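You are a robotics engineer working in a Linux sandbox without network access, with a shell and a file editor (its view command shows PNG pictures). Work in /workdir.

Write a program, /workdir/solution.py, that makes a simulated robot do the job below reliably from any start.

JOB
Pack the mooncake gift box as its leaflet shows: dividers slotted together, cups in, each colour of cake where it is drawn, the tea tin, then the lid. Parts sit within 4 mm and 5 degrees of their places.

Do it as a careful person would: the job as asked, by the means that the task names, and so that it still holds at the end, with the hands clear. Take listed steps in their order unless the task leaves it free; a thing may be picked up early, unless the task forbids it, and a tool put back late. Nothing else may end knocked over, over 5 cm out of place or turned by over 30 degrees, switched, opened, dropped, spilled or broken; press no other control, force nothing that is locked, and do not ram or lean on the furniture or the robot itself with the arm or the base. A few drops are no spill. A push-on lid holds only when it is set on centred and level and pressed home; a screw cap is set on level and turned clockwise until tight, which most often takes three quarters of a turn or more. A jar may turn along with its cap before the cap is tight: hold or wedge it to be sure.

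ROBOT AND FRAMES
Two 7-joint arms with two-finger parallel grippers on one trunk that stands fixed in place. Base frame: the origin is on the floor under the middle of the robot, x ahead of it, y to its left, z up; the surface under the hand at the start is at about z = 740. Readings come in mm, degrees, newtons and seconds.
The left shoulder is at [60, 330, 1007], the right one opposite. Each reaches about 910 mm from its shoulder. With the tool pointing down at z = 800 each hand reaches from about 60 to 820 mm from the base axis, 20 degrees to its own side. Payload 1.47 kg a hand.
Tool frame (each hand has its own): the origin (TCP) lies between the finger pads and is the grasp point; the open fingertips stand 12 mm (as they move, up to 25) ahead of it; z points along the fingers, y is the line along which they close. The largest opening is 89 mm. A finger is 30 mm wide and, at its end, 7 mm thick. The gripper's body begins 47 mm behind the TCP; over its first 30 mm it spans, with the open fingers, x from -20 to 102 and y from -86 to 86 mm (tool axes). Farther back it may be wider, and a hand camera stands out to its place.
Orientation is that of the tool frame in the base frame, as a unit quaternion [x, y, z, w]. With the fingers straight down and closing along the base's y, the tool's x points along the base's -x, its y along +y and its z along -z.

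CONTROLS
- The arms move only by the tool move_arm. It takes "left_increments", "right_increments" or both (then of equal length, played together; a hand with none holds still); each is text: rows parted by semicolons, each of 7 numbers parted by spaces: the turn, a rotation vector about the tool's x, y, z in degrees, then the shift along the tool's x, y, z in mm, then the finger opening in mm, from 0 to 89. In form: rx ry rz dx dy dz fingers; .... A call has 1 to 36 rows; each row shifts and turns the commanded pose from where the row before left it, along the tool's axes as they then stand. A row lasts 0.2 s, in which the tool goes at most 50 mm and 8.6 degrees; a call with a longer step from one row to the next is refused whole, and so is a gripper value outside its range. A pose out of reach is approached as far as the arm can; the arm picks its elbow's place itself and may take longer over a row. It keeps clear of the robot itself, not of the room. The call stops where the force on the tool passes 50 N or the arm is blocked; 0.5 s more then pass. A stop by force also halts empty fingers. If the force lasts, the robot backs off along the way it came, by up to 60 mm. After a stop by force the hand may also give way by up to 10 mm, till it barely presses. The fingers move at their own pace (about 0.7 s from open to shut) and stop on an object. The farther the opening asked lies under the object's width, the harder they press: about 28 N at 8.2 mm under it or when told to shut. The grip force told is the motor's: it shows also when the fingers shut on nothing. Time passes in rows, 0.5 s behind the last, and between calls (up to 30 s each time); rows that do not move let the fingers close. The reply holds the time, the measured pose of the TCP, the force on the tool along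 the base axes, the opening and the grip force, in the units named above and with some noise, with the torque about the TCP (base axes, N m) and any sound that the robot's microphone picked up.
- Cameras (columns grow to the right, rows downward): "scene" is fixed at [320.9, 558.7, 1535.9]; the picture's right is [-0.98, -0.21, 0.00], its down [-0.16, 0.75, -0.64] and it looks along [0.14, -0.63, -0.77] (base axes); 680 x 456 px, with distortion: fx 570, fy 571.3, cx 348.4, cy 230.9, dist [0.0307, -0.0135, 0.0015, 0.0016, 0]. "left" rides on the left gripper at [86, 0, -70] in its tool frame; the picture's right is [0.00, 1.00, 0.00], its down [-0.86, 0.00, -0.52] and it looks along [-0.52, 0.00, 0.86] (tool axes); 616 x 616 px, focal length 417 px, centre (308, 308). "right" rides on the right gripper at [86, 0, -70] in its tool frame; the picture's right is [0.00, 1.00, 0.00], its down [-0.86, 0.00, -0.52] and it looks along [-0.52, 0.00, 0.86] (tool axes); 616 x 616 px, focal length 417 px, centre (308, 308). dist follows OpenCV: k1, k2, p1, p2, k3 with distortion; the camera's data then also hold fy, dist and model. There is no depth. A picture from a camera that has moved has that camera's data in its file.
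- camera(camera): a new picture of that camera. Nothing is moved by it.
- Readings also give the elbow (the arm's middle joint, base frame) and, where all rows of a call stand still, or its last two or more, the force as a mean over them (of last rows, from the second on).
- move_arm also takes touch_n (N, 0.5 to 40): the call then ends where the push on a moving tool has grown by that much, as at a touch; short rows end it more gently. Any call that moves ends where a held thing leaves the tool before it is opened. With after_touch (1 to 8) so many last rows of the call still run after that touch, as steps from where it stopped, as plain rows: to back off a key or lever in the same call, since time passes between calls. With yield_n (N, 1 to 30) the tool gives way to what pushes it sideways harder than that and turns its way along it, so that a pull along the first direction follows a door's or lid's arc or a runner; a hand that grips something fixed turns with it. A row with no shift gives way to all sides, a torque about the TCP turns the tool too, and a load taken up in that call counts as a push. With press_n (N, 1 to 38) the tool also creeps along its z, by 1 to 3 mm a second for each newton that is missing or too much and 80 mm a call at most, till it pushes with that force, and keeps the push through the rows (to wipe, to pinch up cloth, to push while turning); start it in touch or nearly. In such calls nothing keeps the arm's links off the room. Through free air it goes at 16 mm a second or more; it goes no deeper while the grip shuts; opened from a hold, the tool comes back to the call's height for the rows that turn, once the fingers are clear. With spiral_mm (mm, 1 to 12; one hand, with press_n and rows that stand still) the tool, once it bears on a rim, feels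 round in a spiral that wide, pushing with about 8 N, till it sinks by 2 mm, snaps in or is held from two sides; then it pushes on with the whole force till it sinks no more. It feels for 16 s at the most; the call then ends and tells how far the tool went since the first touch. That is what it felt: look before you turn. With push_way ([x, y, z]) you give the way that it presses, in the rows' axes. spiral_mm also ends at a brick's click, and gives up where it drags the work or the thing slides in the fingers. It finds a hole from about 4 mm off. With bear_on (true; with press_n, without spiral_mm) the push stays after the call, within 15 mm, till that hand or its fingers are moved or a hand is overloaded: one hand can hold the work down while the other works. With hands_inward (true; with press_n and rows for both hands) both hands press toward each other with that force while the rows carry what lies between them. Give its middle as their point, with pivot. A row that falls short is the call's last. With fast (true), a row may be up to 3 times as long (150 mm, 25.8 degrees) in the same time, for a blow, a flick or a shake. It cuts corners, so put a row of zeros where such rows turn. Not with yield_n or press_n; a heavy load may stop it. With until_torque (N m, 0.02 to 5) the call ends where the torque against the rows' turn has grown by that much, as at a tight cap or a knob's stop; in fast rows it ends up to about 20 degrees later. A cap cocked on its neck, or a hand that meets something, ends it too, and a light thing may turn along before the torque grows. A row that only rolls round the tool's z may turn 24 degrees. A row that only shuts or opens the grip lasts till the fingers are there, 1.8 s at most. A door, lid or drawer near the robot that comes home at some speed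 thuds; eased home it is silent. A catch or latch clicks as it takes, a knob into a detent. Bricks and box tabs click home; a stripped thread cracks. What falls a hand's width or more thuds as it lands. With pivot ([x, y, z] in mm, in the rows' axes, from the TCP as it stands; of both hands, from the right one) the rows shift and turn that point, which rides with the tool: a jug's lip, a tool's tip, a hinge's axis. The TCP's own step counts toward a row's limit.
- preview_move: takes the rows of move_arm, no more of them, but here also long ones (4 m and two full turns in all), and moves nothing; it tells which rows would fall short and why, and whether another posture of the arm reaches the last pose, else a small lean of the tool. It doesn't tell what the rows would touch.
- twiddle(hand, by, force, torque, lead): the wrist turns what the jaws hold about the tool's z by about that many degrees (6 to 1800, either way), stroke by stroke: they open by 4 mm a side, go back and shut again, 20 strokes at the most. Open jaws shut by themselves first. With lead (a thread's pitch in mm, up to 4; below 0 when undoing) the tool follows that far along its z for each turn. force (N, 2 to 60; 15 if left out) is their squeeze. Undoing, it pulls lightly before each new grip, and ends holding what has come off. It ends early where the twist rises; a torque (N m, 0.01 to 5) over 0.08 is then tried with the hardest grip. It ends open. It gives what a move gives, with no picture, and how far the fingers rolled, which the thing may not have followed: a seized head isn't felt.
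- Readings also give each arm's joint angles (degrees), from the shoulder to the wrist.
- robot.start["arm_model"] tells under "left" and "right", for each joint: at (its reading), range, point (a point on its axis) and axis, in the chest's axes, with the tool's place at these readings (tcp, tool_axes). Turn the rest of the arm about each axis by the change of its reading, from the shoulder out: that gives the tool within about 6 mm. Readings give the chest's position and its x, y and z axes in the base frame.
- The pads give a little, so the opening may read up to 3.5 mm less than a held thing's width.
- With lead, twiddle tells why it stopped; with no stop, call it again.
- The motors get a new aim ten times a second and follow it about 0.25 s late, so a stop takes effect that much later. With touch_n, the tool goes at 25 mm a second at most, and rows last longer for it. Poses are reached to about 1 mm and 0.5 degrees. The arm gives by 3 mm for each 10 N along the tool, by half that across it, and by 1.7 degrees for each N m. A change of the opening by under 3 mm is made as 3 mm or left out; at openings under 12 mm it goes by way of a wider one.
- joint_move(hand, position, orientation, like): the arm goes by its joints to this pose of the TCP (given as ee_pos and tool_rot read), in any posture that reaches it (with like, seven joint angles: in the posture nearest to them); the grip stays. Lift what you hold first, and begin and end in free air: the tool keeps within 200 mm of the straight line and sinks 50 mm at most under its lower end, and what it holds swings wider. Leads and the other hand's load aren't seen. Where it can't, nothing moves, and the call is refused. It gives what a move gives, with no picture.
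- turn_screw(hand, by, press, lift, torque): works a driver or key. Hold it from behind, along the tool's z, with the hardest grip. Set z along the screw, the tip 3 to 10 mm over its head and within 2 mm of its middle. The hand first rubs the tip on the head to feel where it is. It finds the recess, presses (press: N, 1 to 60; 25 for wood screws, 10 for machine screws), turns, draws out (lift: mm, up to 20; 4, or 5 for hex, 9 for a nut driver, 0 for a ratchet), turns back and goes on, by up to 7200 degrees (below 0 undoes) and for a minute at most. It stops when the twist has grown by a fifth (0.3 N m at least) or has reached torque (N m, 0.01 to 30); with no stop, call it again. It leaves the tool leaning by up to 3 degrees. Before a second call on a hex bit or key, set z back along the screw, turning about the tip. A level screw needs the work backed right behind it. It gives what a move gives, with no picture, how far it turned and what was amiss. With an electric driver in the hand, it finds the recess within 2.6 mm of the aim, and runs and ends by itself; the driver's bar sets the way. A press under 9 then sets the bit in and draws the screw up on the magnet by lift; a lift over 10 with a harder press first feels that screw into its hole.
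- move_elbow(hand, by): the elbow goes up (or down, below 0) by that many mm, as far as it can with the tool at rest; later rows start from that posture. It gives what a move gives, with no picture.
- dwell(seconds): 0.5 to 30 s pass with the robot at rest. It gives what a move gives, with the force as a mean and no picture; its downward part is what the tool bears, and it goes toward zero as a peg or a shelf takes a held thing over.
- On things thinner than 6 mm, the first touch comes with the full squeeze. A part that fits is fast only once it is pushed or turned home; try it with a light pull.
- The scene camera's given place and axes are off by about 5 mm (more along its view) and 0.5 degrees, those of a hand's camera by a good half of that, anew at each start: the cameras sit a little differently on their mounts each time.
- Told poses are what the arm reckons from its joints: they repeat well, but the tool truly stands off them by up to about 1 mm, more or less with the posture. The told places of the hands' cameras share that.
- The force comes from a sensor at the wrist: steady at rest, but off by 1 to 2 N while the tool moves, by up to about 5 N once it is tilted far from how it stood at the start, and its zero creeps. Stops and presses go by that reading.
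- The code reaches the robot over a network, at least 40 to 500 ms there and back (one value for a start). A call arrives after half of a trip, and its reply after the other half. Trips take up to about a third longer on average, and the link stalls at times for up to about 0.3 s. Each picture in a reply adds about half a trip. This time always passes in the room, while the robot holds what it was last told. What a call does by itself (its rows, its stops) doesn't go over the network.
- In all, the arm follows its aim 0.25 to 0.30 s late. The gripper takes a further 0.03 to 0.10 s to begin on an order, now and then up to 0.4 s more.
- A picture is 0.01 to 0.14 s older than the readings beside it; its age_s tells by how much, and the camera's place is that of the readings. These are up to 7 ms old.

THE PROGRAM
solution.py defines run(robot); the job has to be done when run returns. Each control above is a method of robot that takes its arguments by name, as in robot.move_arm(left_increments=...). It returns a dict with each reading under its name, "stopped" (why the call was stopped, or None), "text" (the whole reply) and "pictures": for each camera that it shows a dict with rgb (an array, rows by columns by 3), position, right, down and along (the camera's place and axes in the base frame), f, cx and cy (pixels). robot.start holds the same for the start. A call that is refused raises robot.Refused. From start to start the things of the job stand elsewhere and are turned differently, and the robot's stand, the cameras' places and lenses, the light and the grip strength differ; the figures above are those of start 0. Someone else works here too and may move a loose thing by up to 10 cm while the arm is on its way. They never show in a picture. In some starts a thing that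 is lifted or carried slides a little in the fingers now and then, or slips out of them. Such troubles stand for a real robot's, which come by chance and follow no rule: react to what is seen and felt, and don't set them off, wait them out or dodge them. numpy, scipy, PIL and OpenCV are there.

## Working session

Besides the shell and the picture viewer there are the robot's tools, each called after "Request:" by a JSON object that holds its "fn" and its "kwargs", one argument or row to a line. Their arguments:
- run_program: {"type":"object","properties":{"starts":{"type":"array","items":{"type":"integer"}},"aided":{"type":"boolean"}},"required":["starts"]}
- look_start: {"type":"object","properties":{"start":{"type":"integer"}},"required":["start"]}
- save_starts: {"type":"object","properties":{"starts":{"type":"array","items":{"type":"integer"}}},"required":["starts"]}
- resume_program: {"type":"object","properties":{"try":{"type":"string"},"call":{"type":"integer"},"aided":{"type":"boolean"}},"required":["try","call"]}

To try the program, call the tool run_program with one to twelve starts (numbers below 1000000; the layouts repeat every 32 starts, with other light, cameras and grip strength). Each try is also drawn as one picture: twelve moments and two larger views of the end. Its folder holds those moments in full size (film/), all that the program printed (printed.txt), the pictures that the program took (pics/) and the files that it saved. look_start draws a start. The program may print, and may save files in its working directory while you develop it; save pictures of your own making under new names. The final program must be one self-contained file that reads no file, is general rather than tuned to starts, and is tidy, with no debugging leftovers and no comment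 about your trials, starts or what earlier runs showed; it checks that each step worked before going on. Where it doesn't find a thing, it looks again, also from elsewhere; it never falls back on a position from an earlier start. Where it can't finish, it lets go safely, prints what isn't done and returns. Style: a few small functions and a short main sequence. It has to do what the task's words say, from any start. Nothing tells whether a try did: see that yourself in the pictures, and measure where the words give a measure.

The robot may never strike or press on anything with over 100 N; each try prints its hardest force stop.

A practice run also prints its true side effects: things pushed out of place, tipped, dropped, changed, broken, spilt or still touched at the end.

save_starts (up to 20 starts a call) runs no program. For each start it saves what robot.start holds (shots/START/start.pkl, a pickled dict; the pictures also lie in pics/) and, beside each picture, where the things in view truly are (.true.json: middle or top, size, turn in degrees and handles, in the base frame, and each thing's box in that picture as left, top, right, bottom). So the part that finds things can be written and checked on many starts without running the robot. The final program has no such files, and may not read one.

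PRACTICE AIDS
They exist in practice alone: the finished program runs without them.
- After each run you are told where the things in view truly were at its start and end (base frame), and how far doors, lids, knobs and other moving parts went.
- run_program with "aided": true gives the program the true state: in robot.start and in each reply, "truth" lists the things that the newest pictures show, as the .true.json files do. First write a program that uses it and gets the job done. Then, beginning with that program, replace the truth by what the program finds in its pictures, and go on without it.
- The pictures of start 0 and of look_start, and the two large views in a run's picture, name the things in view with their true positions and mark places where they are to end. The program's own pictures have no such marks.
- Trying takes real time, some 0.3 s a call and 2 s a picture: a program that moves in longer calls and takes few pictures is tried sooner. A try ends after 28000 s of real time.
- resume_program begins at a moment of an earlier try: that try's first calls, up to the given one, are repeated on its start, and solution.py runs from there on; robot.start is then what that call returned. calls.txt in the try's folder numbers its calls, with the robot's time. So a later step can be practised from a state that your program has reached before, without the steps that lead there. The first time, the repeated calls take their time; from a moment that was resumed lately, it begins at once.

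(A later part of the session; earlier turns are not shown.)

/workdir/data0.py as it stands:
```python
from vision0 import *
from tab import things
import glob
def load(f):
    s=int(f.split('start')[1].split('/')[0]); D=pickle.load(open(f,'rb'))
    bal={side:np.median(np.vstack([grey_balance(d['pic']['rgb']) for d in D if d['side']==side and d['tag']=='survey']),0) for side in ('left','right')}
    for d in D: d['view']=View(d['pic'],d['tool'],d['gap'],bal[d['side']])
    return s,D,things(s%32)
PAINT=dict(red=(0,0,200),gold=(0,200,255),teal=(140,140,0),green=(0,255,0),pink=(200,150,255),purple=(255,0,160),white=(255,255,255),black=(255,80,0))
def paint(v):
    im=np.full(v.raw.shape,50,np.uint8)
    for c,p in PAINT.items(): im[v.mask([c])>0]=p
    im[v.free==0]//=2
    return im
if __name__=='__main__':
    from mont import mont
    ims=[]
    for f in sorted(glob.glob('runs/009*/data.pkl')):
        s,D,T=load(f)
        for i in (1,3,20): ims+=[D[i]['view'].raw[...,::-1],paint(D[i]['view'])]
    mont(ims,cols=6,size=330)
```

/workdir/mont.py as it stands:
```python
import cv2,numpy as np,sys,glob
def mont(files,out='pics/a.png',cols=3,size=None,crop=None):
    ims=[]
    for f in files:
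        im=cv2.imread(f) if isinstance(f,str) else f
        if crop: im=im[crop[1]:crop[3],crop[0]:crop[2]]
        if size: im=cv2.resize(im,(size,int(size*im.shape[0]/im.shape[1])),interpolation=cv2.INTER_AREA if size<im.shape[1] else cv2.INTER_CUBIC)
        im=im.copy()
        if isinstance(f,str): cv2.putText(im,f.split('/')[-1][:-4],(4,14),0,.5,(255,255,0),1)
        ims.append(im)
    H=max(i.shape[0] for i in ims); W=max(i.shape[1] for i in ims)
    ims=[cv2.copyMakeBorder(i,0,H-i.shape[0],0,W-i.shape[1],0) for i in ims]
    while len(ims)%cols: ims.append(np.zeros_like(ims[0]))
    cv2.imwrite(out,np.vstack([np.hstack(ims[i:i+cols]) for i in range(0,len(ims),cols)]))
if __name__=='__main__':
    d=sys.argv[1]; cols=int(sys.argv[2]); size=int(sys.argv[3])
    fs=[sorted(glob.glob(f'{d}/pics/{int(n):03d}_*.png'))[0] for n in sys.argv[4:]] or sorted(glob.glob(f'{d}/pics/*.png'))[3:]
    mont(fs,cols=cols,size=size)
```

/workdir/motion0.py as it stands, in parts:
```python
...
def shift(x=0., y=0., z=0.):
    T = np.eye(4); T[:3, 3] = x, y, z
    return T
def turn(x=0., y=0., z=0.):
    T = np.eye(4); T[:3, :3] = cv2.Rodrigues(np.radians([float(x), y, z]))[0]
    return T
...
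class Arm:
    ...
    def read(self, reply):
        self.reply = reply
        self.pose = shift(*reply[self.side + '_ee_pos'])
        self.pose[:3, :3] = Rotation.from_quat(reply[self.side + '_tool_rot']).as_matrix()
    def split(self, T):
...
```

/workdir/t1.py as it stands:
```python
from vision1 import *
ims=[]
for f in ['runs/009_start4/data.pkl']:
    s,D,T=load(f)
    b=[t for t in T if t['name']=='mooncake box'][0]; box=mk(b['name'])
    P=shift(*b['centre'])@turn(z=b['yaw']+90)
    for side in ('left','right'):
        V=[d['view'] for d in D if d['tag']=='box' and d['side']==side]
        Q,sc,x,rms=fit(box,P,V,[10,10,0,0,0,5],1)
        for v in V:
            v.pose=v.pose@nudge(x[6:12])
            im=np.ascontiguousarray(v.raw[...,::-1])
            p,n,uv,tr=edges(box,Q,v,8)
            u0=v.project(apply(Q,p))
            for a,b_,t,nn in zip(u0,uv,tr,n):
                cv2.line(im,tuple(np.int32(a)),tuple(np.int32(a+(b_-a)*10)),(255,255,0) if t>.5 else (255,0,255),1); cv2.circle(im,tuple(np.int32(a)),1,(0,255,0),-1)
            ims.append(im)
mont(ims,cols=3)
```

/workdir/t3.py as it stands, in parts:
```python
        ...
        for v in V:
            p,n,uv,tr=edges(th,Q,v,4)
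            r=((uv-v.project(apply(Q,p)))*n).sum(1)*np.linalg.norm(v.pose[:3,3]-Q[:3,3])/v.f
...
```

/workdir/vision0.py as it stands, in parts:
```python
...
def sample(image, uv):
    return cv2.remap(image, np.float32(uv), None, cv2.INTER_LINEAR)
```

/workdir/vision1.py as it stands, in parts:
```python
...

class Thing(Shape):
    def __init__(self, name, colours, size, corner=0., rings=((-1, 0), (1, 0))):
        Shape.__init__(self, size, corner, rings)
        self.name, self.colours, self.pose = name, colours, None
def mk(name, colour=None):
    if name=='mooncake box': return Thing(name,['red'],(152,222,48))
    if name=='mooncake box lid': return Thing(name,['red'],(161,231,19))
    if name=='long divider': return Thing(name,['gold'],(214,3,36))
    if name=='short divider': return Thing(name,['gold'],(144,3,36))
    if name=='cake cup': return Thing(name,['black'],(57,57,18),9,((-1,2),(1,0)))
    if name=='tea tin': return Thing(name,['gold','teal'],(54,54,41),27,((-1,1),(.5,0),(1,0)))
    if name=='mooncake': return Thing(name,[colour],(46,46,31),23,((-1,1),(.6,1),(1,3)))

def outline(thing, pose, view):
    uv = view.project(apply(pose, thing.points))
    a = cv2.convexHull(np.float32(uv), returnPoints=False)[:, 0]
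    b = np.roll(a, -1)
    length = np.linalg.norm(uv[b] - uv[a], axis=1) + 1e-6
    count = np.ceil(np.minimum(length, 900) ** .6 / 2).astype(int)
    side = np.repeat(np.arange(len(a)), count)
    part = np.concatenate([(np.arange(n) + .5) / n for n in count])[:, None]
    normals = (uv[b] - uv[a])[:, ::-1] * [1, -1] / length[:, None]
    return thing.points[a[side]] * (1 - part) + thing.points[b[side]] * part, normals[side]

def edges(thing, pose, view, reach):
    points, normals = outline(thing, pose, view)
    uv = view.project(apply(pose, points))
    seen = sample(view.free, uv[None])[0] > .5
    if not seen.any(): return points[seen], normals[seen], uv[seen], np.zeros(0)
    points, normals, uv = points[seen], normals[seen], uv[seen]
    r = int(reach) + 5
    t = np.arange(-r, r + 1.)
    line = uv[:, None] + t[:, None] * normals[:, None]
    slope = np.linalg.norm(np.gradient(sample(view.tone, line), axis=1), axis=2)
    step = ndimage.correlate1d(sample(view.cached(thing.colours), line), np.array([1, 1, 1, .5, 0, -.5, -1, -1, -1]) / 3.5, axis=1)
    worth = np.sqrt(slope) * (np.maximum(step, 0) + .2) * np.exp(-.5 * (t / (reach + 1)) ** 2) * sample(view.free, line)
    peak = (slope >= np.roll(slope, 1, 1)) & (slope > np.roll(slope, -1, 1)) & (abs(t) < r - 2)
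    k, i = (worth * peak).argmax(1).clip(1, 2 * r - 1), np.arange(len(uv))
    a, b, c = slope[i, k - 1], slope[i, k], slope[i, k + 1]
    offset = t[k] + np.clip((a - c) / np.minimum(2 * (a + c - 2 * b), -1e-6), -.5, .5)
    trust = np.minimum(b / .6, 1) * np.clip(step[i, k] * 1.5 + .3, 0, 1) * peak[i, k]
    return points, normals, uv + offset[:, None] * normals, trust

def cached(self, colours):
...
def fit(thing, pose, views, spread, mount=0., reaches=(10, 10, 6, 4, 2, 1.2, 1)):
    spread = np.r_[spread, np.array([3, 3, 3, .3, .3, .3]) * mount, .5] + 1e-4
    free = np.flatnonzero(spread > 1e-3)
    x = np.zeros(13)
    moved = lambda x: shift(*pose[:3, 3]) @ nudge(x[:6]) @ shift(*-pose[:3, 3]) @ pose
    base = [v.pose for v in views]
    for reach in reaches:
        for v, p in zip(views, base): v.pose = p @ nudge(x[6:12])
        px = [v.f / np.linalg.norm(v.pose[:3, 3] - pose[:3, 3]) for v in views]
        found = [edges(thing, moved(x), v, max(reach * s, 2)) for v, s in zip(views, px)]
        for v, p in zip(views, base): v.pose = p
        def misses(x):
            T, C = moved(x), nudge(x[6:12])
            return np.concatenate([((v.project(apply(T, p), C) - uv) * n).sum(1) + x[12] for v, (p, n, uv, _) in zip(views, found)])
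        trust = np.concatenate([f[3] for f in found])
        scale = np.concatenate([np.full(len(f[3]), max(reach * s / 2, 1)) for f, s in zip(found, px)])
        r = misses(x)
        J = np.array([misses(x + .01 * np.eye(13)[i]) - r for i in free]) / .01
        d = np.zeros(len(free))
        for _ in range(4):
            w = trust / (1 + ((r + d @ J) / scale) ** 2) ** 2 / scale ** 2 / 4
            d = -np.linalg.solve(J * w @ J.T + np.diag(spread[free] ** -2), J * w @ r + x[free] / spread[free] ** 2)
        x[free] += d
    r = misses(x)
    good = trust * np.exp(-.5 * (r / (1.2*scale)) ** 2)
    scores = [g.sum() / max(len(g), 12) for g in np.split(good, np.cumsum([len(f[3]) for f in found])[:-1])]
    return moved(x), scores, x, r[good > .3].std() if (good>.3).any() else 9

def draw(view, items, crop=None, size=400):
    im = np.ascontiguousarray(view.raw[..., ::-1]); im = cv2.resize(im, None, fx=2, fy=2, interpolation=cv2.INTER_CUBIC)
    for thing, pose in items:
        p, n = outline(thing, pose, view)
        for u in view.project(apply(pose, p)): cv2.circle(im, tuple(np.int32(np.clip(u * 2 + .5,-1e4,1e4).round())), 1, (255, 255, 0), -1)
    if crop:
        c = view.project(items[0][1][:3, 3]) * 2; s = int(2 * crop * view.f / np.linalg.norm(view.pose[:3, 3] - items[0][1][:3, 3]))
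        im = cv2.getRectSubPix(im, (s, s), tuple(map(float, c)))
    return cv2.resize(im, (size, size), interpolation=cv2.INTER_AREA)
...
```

View /workdir/pics/a.png

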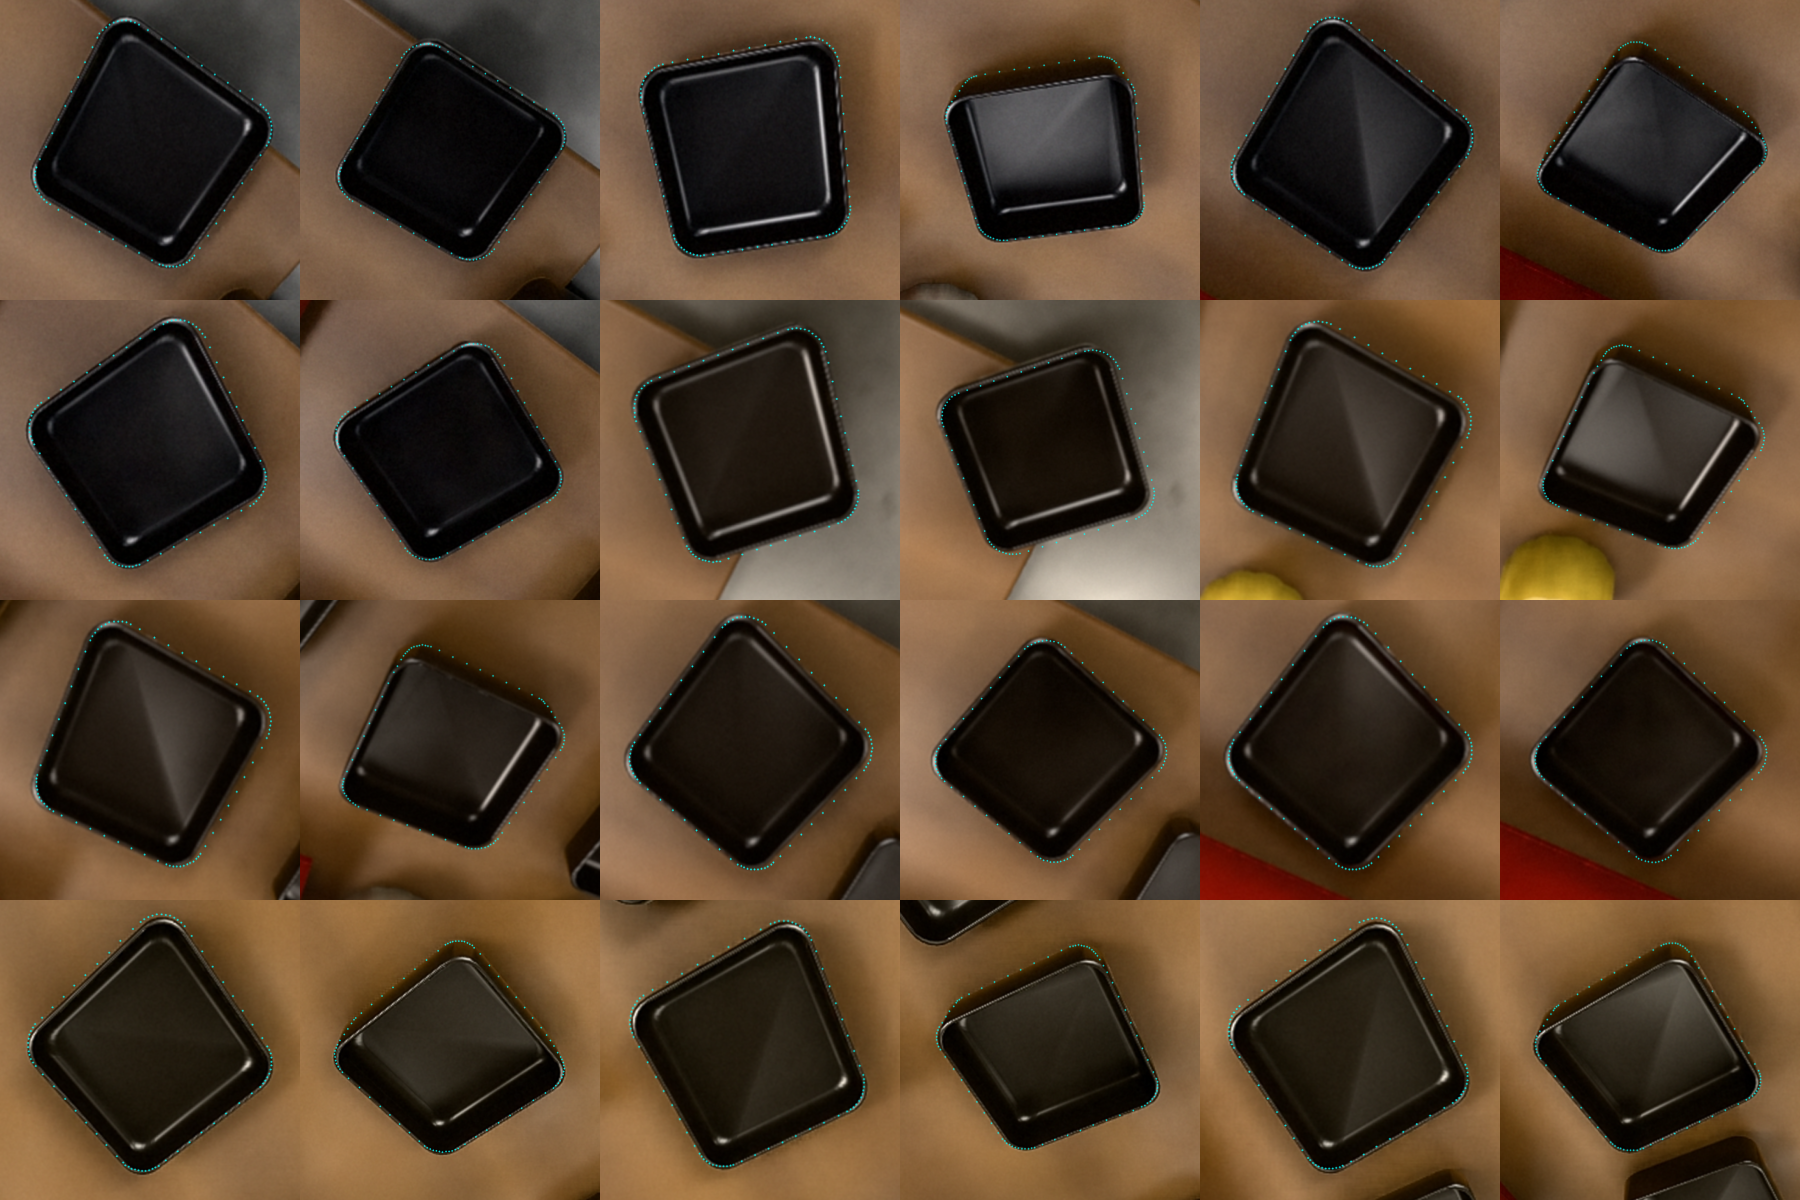

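```bash
cd /workdir && python3 - <<'E'
s=open('vision1.py').read()
s=s.replace("(57,57,18),9,((-1,2),(1,0))","(55.6,55.6,18),7.5,((-1,1.5),(1,0))").replace("(54,54,41),27,((-1,1),(.5,0),(1,0))","(53.2,53.2,41),26.6,((-1,1.3),(.5,0),(1,0))").replace("((-1,1),(.6,1),(1,3))","((-1,.5),(.62,.1),(1,2.5))")
s=s.replace("normals[side]\n","normals[side], np.minimum(length / count / 6, 1)[side]\n")
s=s.replace("points, normals = outline","points, normals, weight = outline").replace("uv[seen], np.zeros(0)","uv[seen], np.zeros(0), np.zeros(0)").replace("normals, uv = points[seen], normals[seen], uv[seen]","normals, uv, weight = points[seen], normals[seen], uv[seen], weight[seen]")
s=s.replace("slope = np.linalg.norm(np.gradient(sample(view.tone, line), axis=1), axis=2)","slope = np.linalg.norm(np.gradient(sample(view.tone, line), axis=1) @ (np.eye(3) - SH[thing.colours[0]] / 3), axis=2)")
s=s.replace("class Thing","SH=dict(red=1,black=0,white=0,gold=.5,green=.5,pink=.5,purple=.5)\nclass Thing",1)
s=s.replace("normals, trust\n","normals, trust * weight, weight\n").replace("(p, n, uv, _)","(p, n, uv, *_)").replace("p, n = outline","p, n, _ = outline")
s=s.replace("g.sum() / max(len(g), 12) for g in np.split(good, np.cumsum([len(f[3]) for f in found])[:-1])]","g.sum() / max(f[4].sum(), 12) for f, g in zip(found, np.split(good, np.cumsum([len(f[3]) for f in found])[:-1]))]")
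s=s.replace("b / .6","b / .4")
open('vision1.py','w').write(s)
E
sed -i 's/p,n,uv,tr=edges/p,n,uv,tr,_=edges/' t1.py t3.py; python3 vision1.py; python3 t3.py
```

```text
11 left [-1.55  0.3   0.  ] -5.59 -5.0 [0.95 0.93 0.97] mount [-0.79 -0.02  4.89 -0.21 -0.09 -0.05  0.32] 0.31 0.03
     [-0.05 -0.02  0.  ] -0.0 [0.95] 0.23 0.25
     [-0.03  0.19  0.  ] 0.0 [0.96] 0.24 0.3
     [ 0.09 -0.09  0.  ] 0.0 [0.97] 0.3 0.26
11 right [-0.75  0.25  0.  ] -5.3 -5.0 [0.9  0.89 0.99] mount [-1.78 -3.62  4.1   0.18 -0.11 -0.03  0.19] 0.34 0.03
     [-0.01  0.03  0.  ] 0.0 [0.91] 0.24 0.29
     [ 0.12 -0.02  0.  ] -0.01 [0.9] 0.04 0.39
     [-0.01  0.    0.  ] -0.0 [0.99] 0.14 0.2
13 left [0.29 0.1  0.  ] 3.78 4.0 [0.96 0.86 0.87] mount [-0.91  0.3   0.85 -0.05  0.03  0.04  0.09] 0.47 0.03
     [ 0.   -0.06  0.  ] -0.03 [0.97] 0.02 0.33
     [0.21 0.16 0.  ] 0.02 [0.88] -0.11 0.36
     [-0.11  0.06  0.  ] 0.03 [0.9] 0.27 0.38
13 right [0.35 0.39 0.  ] 3.84 4.0 [0.85 0.79 0.94] mount [-1.12 -1.9   0.89  0.01 -0.01  0.02  0.04] 0.47 0.03
     [-0.    0.05  0.  ] 0.0 [0.87] 0.23 0.43
     [0.12 0.08 0.  ] -0.04 [0.81] -0.12 0.44
     [0.02 0.   0.  ] 0.0 [0.94] -0.03 0.35
23 left [ 0.8  -0.31  0.  ] -3.73 -3.0 [0.98 0.72 0.9 ] mount [-2.95  0.71  1.02 -0.09 -0.04  0.04  0.16] 0.44 0.03
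     [ 0.07 -0.08  0.  ] 0.02 [0.98] 0.15 0.22
     [0.26 0.2  0.  ] -0.03 [0.77] -0.12 0.39
     [-0.1  -0.01  0.  ] 0.01 [0.92] 0.25 0.27
23 right [1.09 0.04 0.  ] -3.54 -3.0 [0.91 0.81 0.97] mount [-1.24 -0.97 -1.1  -0.03 -0.05 -0.    0.  ] 0.36 0.02
     [-0.05  0.06  0.  ] -0.01 [0.91] 0.1 0.33
     [0.17 0.05 0.  ] -0.02 [0.82] -0.1 0.31
     [-0.01 -0.06  0.  ] -0.0 [0.97] 0.0 0.32
4 left [ 1.08 -0.52  0.  ] 3.46 4.0 [0.91 0.58 0.86] mount [ 2.67 -2.79 -0.99  0.05  0.1  -0.01  0.04] 0.56 0.03
     [-0.23  0.07  0.  ] -0.08 [0.94] -0.14 0.38
     [ 0.49 -0.32  0.  ] -0.11 [0.67] 0.03 0.58
     [0.03 0.23 0.  ] -0.02 [0.87] 0.2 0.41
4 right [ 0.98 -0.04  0.  ] 3.48 4.0 [0.71 0.74 0.7 ] mount [-0.6  -2.81 -5.59  0.11  0.06  0.05 -0.23] 0.55 0.03
     [-0.3   1.93  0.  ] 0.11 [0.69] -0.04 0.31
     [-0.02  0.39  0.  ] 0.03 [0.79] -0.26 0.33
     [ 0.19 -1.09  0.  ] -0.04 [0.9] -0.18 0.5
5 left [ 0.27 -0.42  0.  ] 4.33 5.0 [0.96 0.86 0.91] mount [-1.94 -1.22 -2.23  0.04 -0.07  0.   -0.08] 0.42 0.03
     [-0.   -0.06  0.  ] 0.0 [0.97] 0.05 0.32
     [ 0.16 -0.03  0.  ] -0.04 [0.9] -0.31 0.35
     [-0.01  0.05  0.  ] 0.01 [0.91] -0.0 0.36
5 right [ 0.07 -0.32  0.  ] 4.51 5.0 [0.91 0.84 0.98] mount [-3.76  1.57 -0.06 -0.13 -0.1   0.03 -0.04] 0.42 0.02
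     [-0.04 -0.02  0.  ] -0.0 [0.92] 0.1 0.33
     [0.09 0.23 0.  ] 0.02 [0.9] -0.34 0.34
     [ 0.11 -0.05  0.  ] 0.01 [0.99] 0.04 0.21
6 left [-0.77 -0.37  0.  ] -5.84 -6.0 [0.95 0.84 0.89] mount [ 0.95 -3.87  2.35  0.1   0.07  0.03  0.27] 0.51 0.03
     [-0.08 -0.04  0.  ] -0.01 [0.95] 0.16 0.39
     [ 0.31 -0.02  0.  ] -0.01 [0.88] 0.01 0.44
     [-0.09  0.13  0.  ] -0.0 [0.91] 0.39 0.34
6 right [0.17 0.37 0.  ] -5.54 -6.0 [0.9  0.88 0.96] mount [-0.41 -0.38  0.76 -0.04  0.03  0.04  0.16] 0.4 0.03
     [-0.16  0.05  0.  ] 0.02 [0.91] 0.22 0.31
     [0.26 0.14 0.  ] 0.01 [0.92] -0.03 0.28
     [-0.02 -0.14  0.  ] -0.02 [0.97] 0.22 0.29
11 [-0.37  1.05  0.  ] [0.62 0.62] 3.1 -0.03 0.68
11 [0.35 0.38 0.  ] [0.65 0.7 ] 0.3 -0.14 0.48
11 [0.58 1.73 0.  ] [0.73 0.65] -0.2 0.11 0.6
11 [0.39 0.16 0.  ] [0.76 0.71] -0.2 0.08 0.39
13 [-0.05 -0.71  0.  ] [0.57 0.75] -0.1 -0.56 0.57
13 [0.36 0.22 0.  ] [0.67 0.68] 0.0 -0.38 0.54
13 [ 0.55 -0.46  0.  ] [0.65 0.64] -0.2 -0.11 0.52
13 [ 0.1  -0.56  0.  ] [0.71 0.62] -0.5 -0.12 0.58
13 [ 0.72 -0.32  0.  ] [0.65 0.66] 0.2 -0.18 0.52
23 [1.24 1.01 0.  ] [0.48 0.73] -0.5 -0.1 0.48
23 [-0.36  1.48  0.  ] [0.74 0.76] -0.7 -0.01 0.4
23 [1.4  0.19 0.  ] [0.49 0.61] 0.1 0.02 0.69
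23 [ 1.47 -0.67  0.  ] [0.64 0.72] 0.0 -0.07 0.32
4 [-0.32  1.27  0.  ] [0.55 0.45] -0.0 -0.22 0.67
4 [0.97 1.44 0.  ] [0.78 0.73] -0.5 -0.07 0.48
4 [0.29 2.65 0.  ] [0.62 0.56] 0.8 -0.14 0.62
4 [0.61 1.8  0.  ] [0.61 0.75] -0.5 0.24 0.51
4 [-0.84  1.86  0.  ] [0.68 0.67] -0.4 -0.13 0.4
5 [ 1.29 -0.39  0.  ] [0.65 0.67] 0.3 -0.28 0.56
5 [-0.52 -0.12  0.  ] [0.6  0.58] 0.5 -0.33 0.42
5 [ 1.25 -0.28  0.  ] [0.52 0.68] 2.5 -0.32 0.7
5 [-0.62  0.45  0.  ] [0.63 0.74] -0.7 -0.3 0.39
6 [0.49 0.81 0.  ] [0.59 0.68] -0.3 -0.1 0.52
6 [-0.7   0.86  0.  ] [0.94 0.61] 0.6 -0.91 0.45
6 [-0.61 -0.17  0.  ] [0.84 0.62] 0.0 -0.71 0.45
6 [-0.5  1.2  0. ] [0.74 0.66] 0.5 0.43 0.44
mooncake
   -16.0 728 0.01 0.51 
   -12.0 27 0.18 0.39 
   -9.0 23 0.18 0.61 
   -6.0 27 0.28 0.27 
   0.0 27 0.1 0.29 
   3.0 23 0.18 0.4 
   6.0 27 -0.16 0.32 
   10.0 1011 -0.07 0.48 
   11.0 28 0.48 0.43 
   14.0 27 0.45 0.36 
   16.0 406 -0.08 0.33 
cake cup
   -9.0 184 -0.01 0.45 nan
   9.0 1531 -0.24 0.82 nan
tea tin
   -21.0 58 -0.21 0.28 
   -20.0 114 -0.13 0.36 
   10.0 50 0.17 0.57 
   20.0 314 -0.0 0.39 
   21.0 156 -0.04 0.39 
numpy/_core/fromnumeric.py:3860: RuntimeWarning: Mean of empty slice.
  return _methods._mean(a, axis=axis, dtype=dtype,
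numpy/_core/_methods.py:144: RuntimeWarning: invalid value encountered in scalar divide
  ret = ret.dtype.type(ret / rcount)
```

```bash
cd /workdir && cat > t4.py <<'E'
from vision1 import *
import itertools
DS=[load(f) for f in sorted(glob.glob('runs/009*/data.pkl'))]
def ev(W,L,top):
    out=[]
    for s,D,T in DS:
        b=[t for t in T if t['name']=='mooncake box'][0]; box=Thing('b',['red'],(W,L,top-752))
        P=shift(*b['centre'][:2],(top+752)/2)@turn(z=b['yaw']+90)
        for side in ('left','right'):
            V=[d['view'] for d in D if d['tag']=='box' and d['side']==side]
            Q,sc,x,rms=fit(box,P,V,[10,10,0,0,0,5],1); out.append((np.mean(sc),rms,x[8],x[12]))
    return np.mean(out,0)
for W,L,top in itertools.product((151,151.5,152,152.5),(221.5,222,222.5),(799.5,800,800.5)):
    print(W,L,top,ev(W,L,top).round(3).tolist())
E
python3 t4.py
```

```text
151 221.5 799.5 [0.839, 0.552, 1.384, 0.232]
151 221.5 800 [0.84, 0.553, 1.018, 0.203]
151 221.5 800.5 [0.84, 0.55, 0.652, 0.178]
151 222 799.5 [0.801, 0.575, 0.921, 0.196]
151 222 800 [0.802, 0.581, 0.572, 0.167]
151 222 800.5 [0.803, 0.582, 0.217, 0.139]
151 222.5 799.5 [0.766, 0.536, 0.535, 0.165]
151 222.5 800 [0.767, 0.528, 0.21, 0.134]
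151 222.5 800.5 [0.767, 0.524, -0.151, 0.1]
151.5 221.5 799.5 [0.873, 0.448, 1.354, 0.175]
151.5 221.5 800 [0.871, 0.45, 0.987, 0.141]
151.5 221.5 800.5 [0.871, 0.454, 0.622, 0.106]
151.5 222 799.5 [0.853, 0.508, 0.823, 0.212]
151.5 222 800 [0.854, 0.506, 0.457, 0.184]
151.5 222 800.5 [0.855, 0.508, 0.095, 0.154]
151.5 222.5 799.5 [0.818, 0.582, 0.354, 0.183]
151.5 222.5 800 [0.819, 0.588, -0.011, 0.154]
151.5 222.5 800.5 [0.82, 0.59, -0.376, 0.126]
152 221.5 799.5 [0.882, 0.437, 1.233, 0.024]
152 221.5 800 [0.882, 0.438, 0.869, -0.01]
152 221.5 800.5 [0.88, 0.441, 0.503, -0.044]
152 222 799.5 [0.878, 0.452, 0.748, 0.115]
152 222 800 [0.876, 0.439, 0.407, 0.077]
152 222 800.5 [0.876, 0.439, 0.042, 0.041]
152 222.5 799.5 [0.864, 0.471, 0.269, 0.176]
152 222.5 800 [0.864, 0.476, -0.095, 0.145]
152 222.5 800.5 [0.864, 0.477, -0.461, 0.114]
152.5 221.5 799.5 [0.872, 0.479, 1.168, -0.135]
152.5 221.5 800 [0.872, 0.48, 0.794, -0.164]
152.5 221.5 800.5 [0.87, 0.487, 0.417, -0.192]
152.5 222 799.5 [0.881, 0.441, 0.672, -0.046]
152.5 222 800 [0.881, 0.44, 0.306, -0.081]
152.5 222 800.5 [0.88, 0.442, -0.059, -0.114]
152.5 222.5 799.5 [0.882, 0.44, 0.152, 0.049]
152.5 222.5 800 [0.881, 0.441, -0.214, 0.016]
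152.5 222.5 800.5 [0.881, 0.441, -0.578, -0.02]
```

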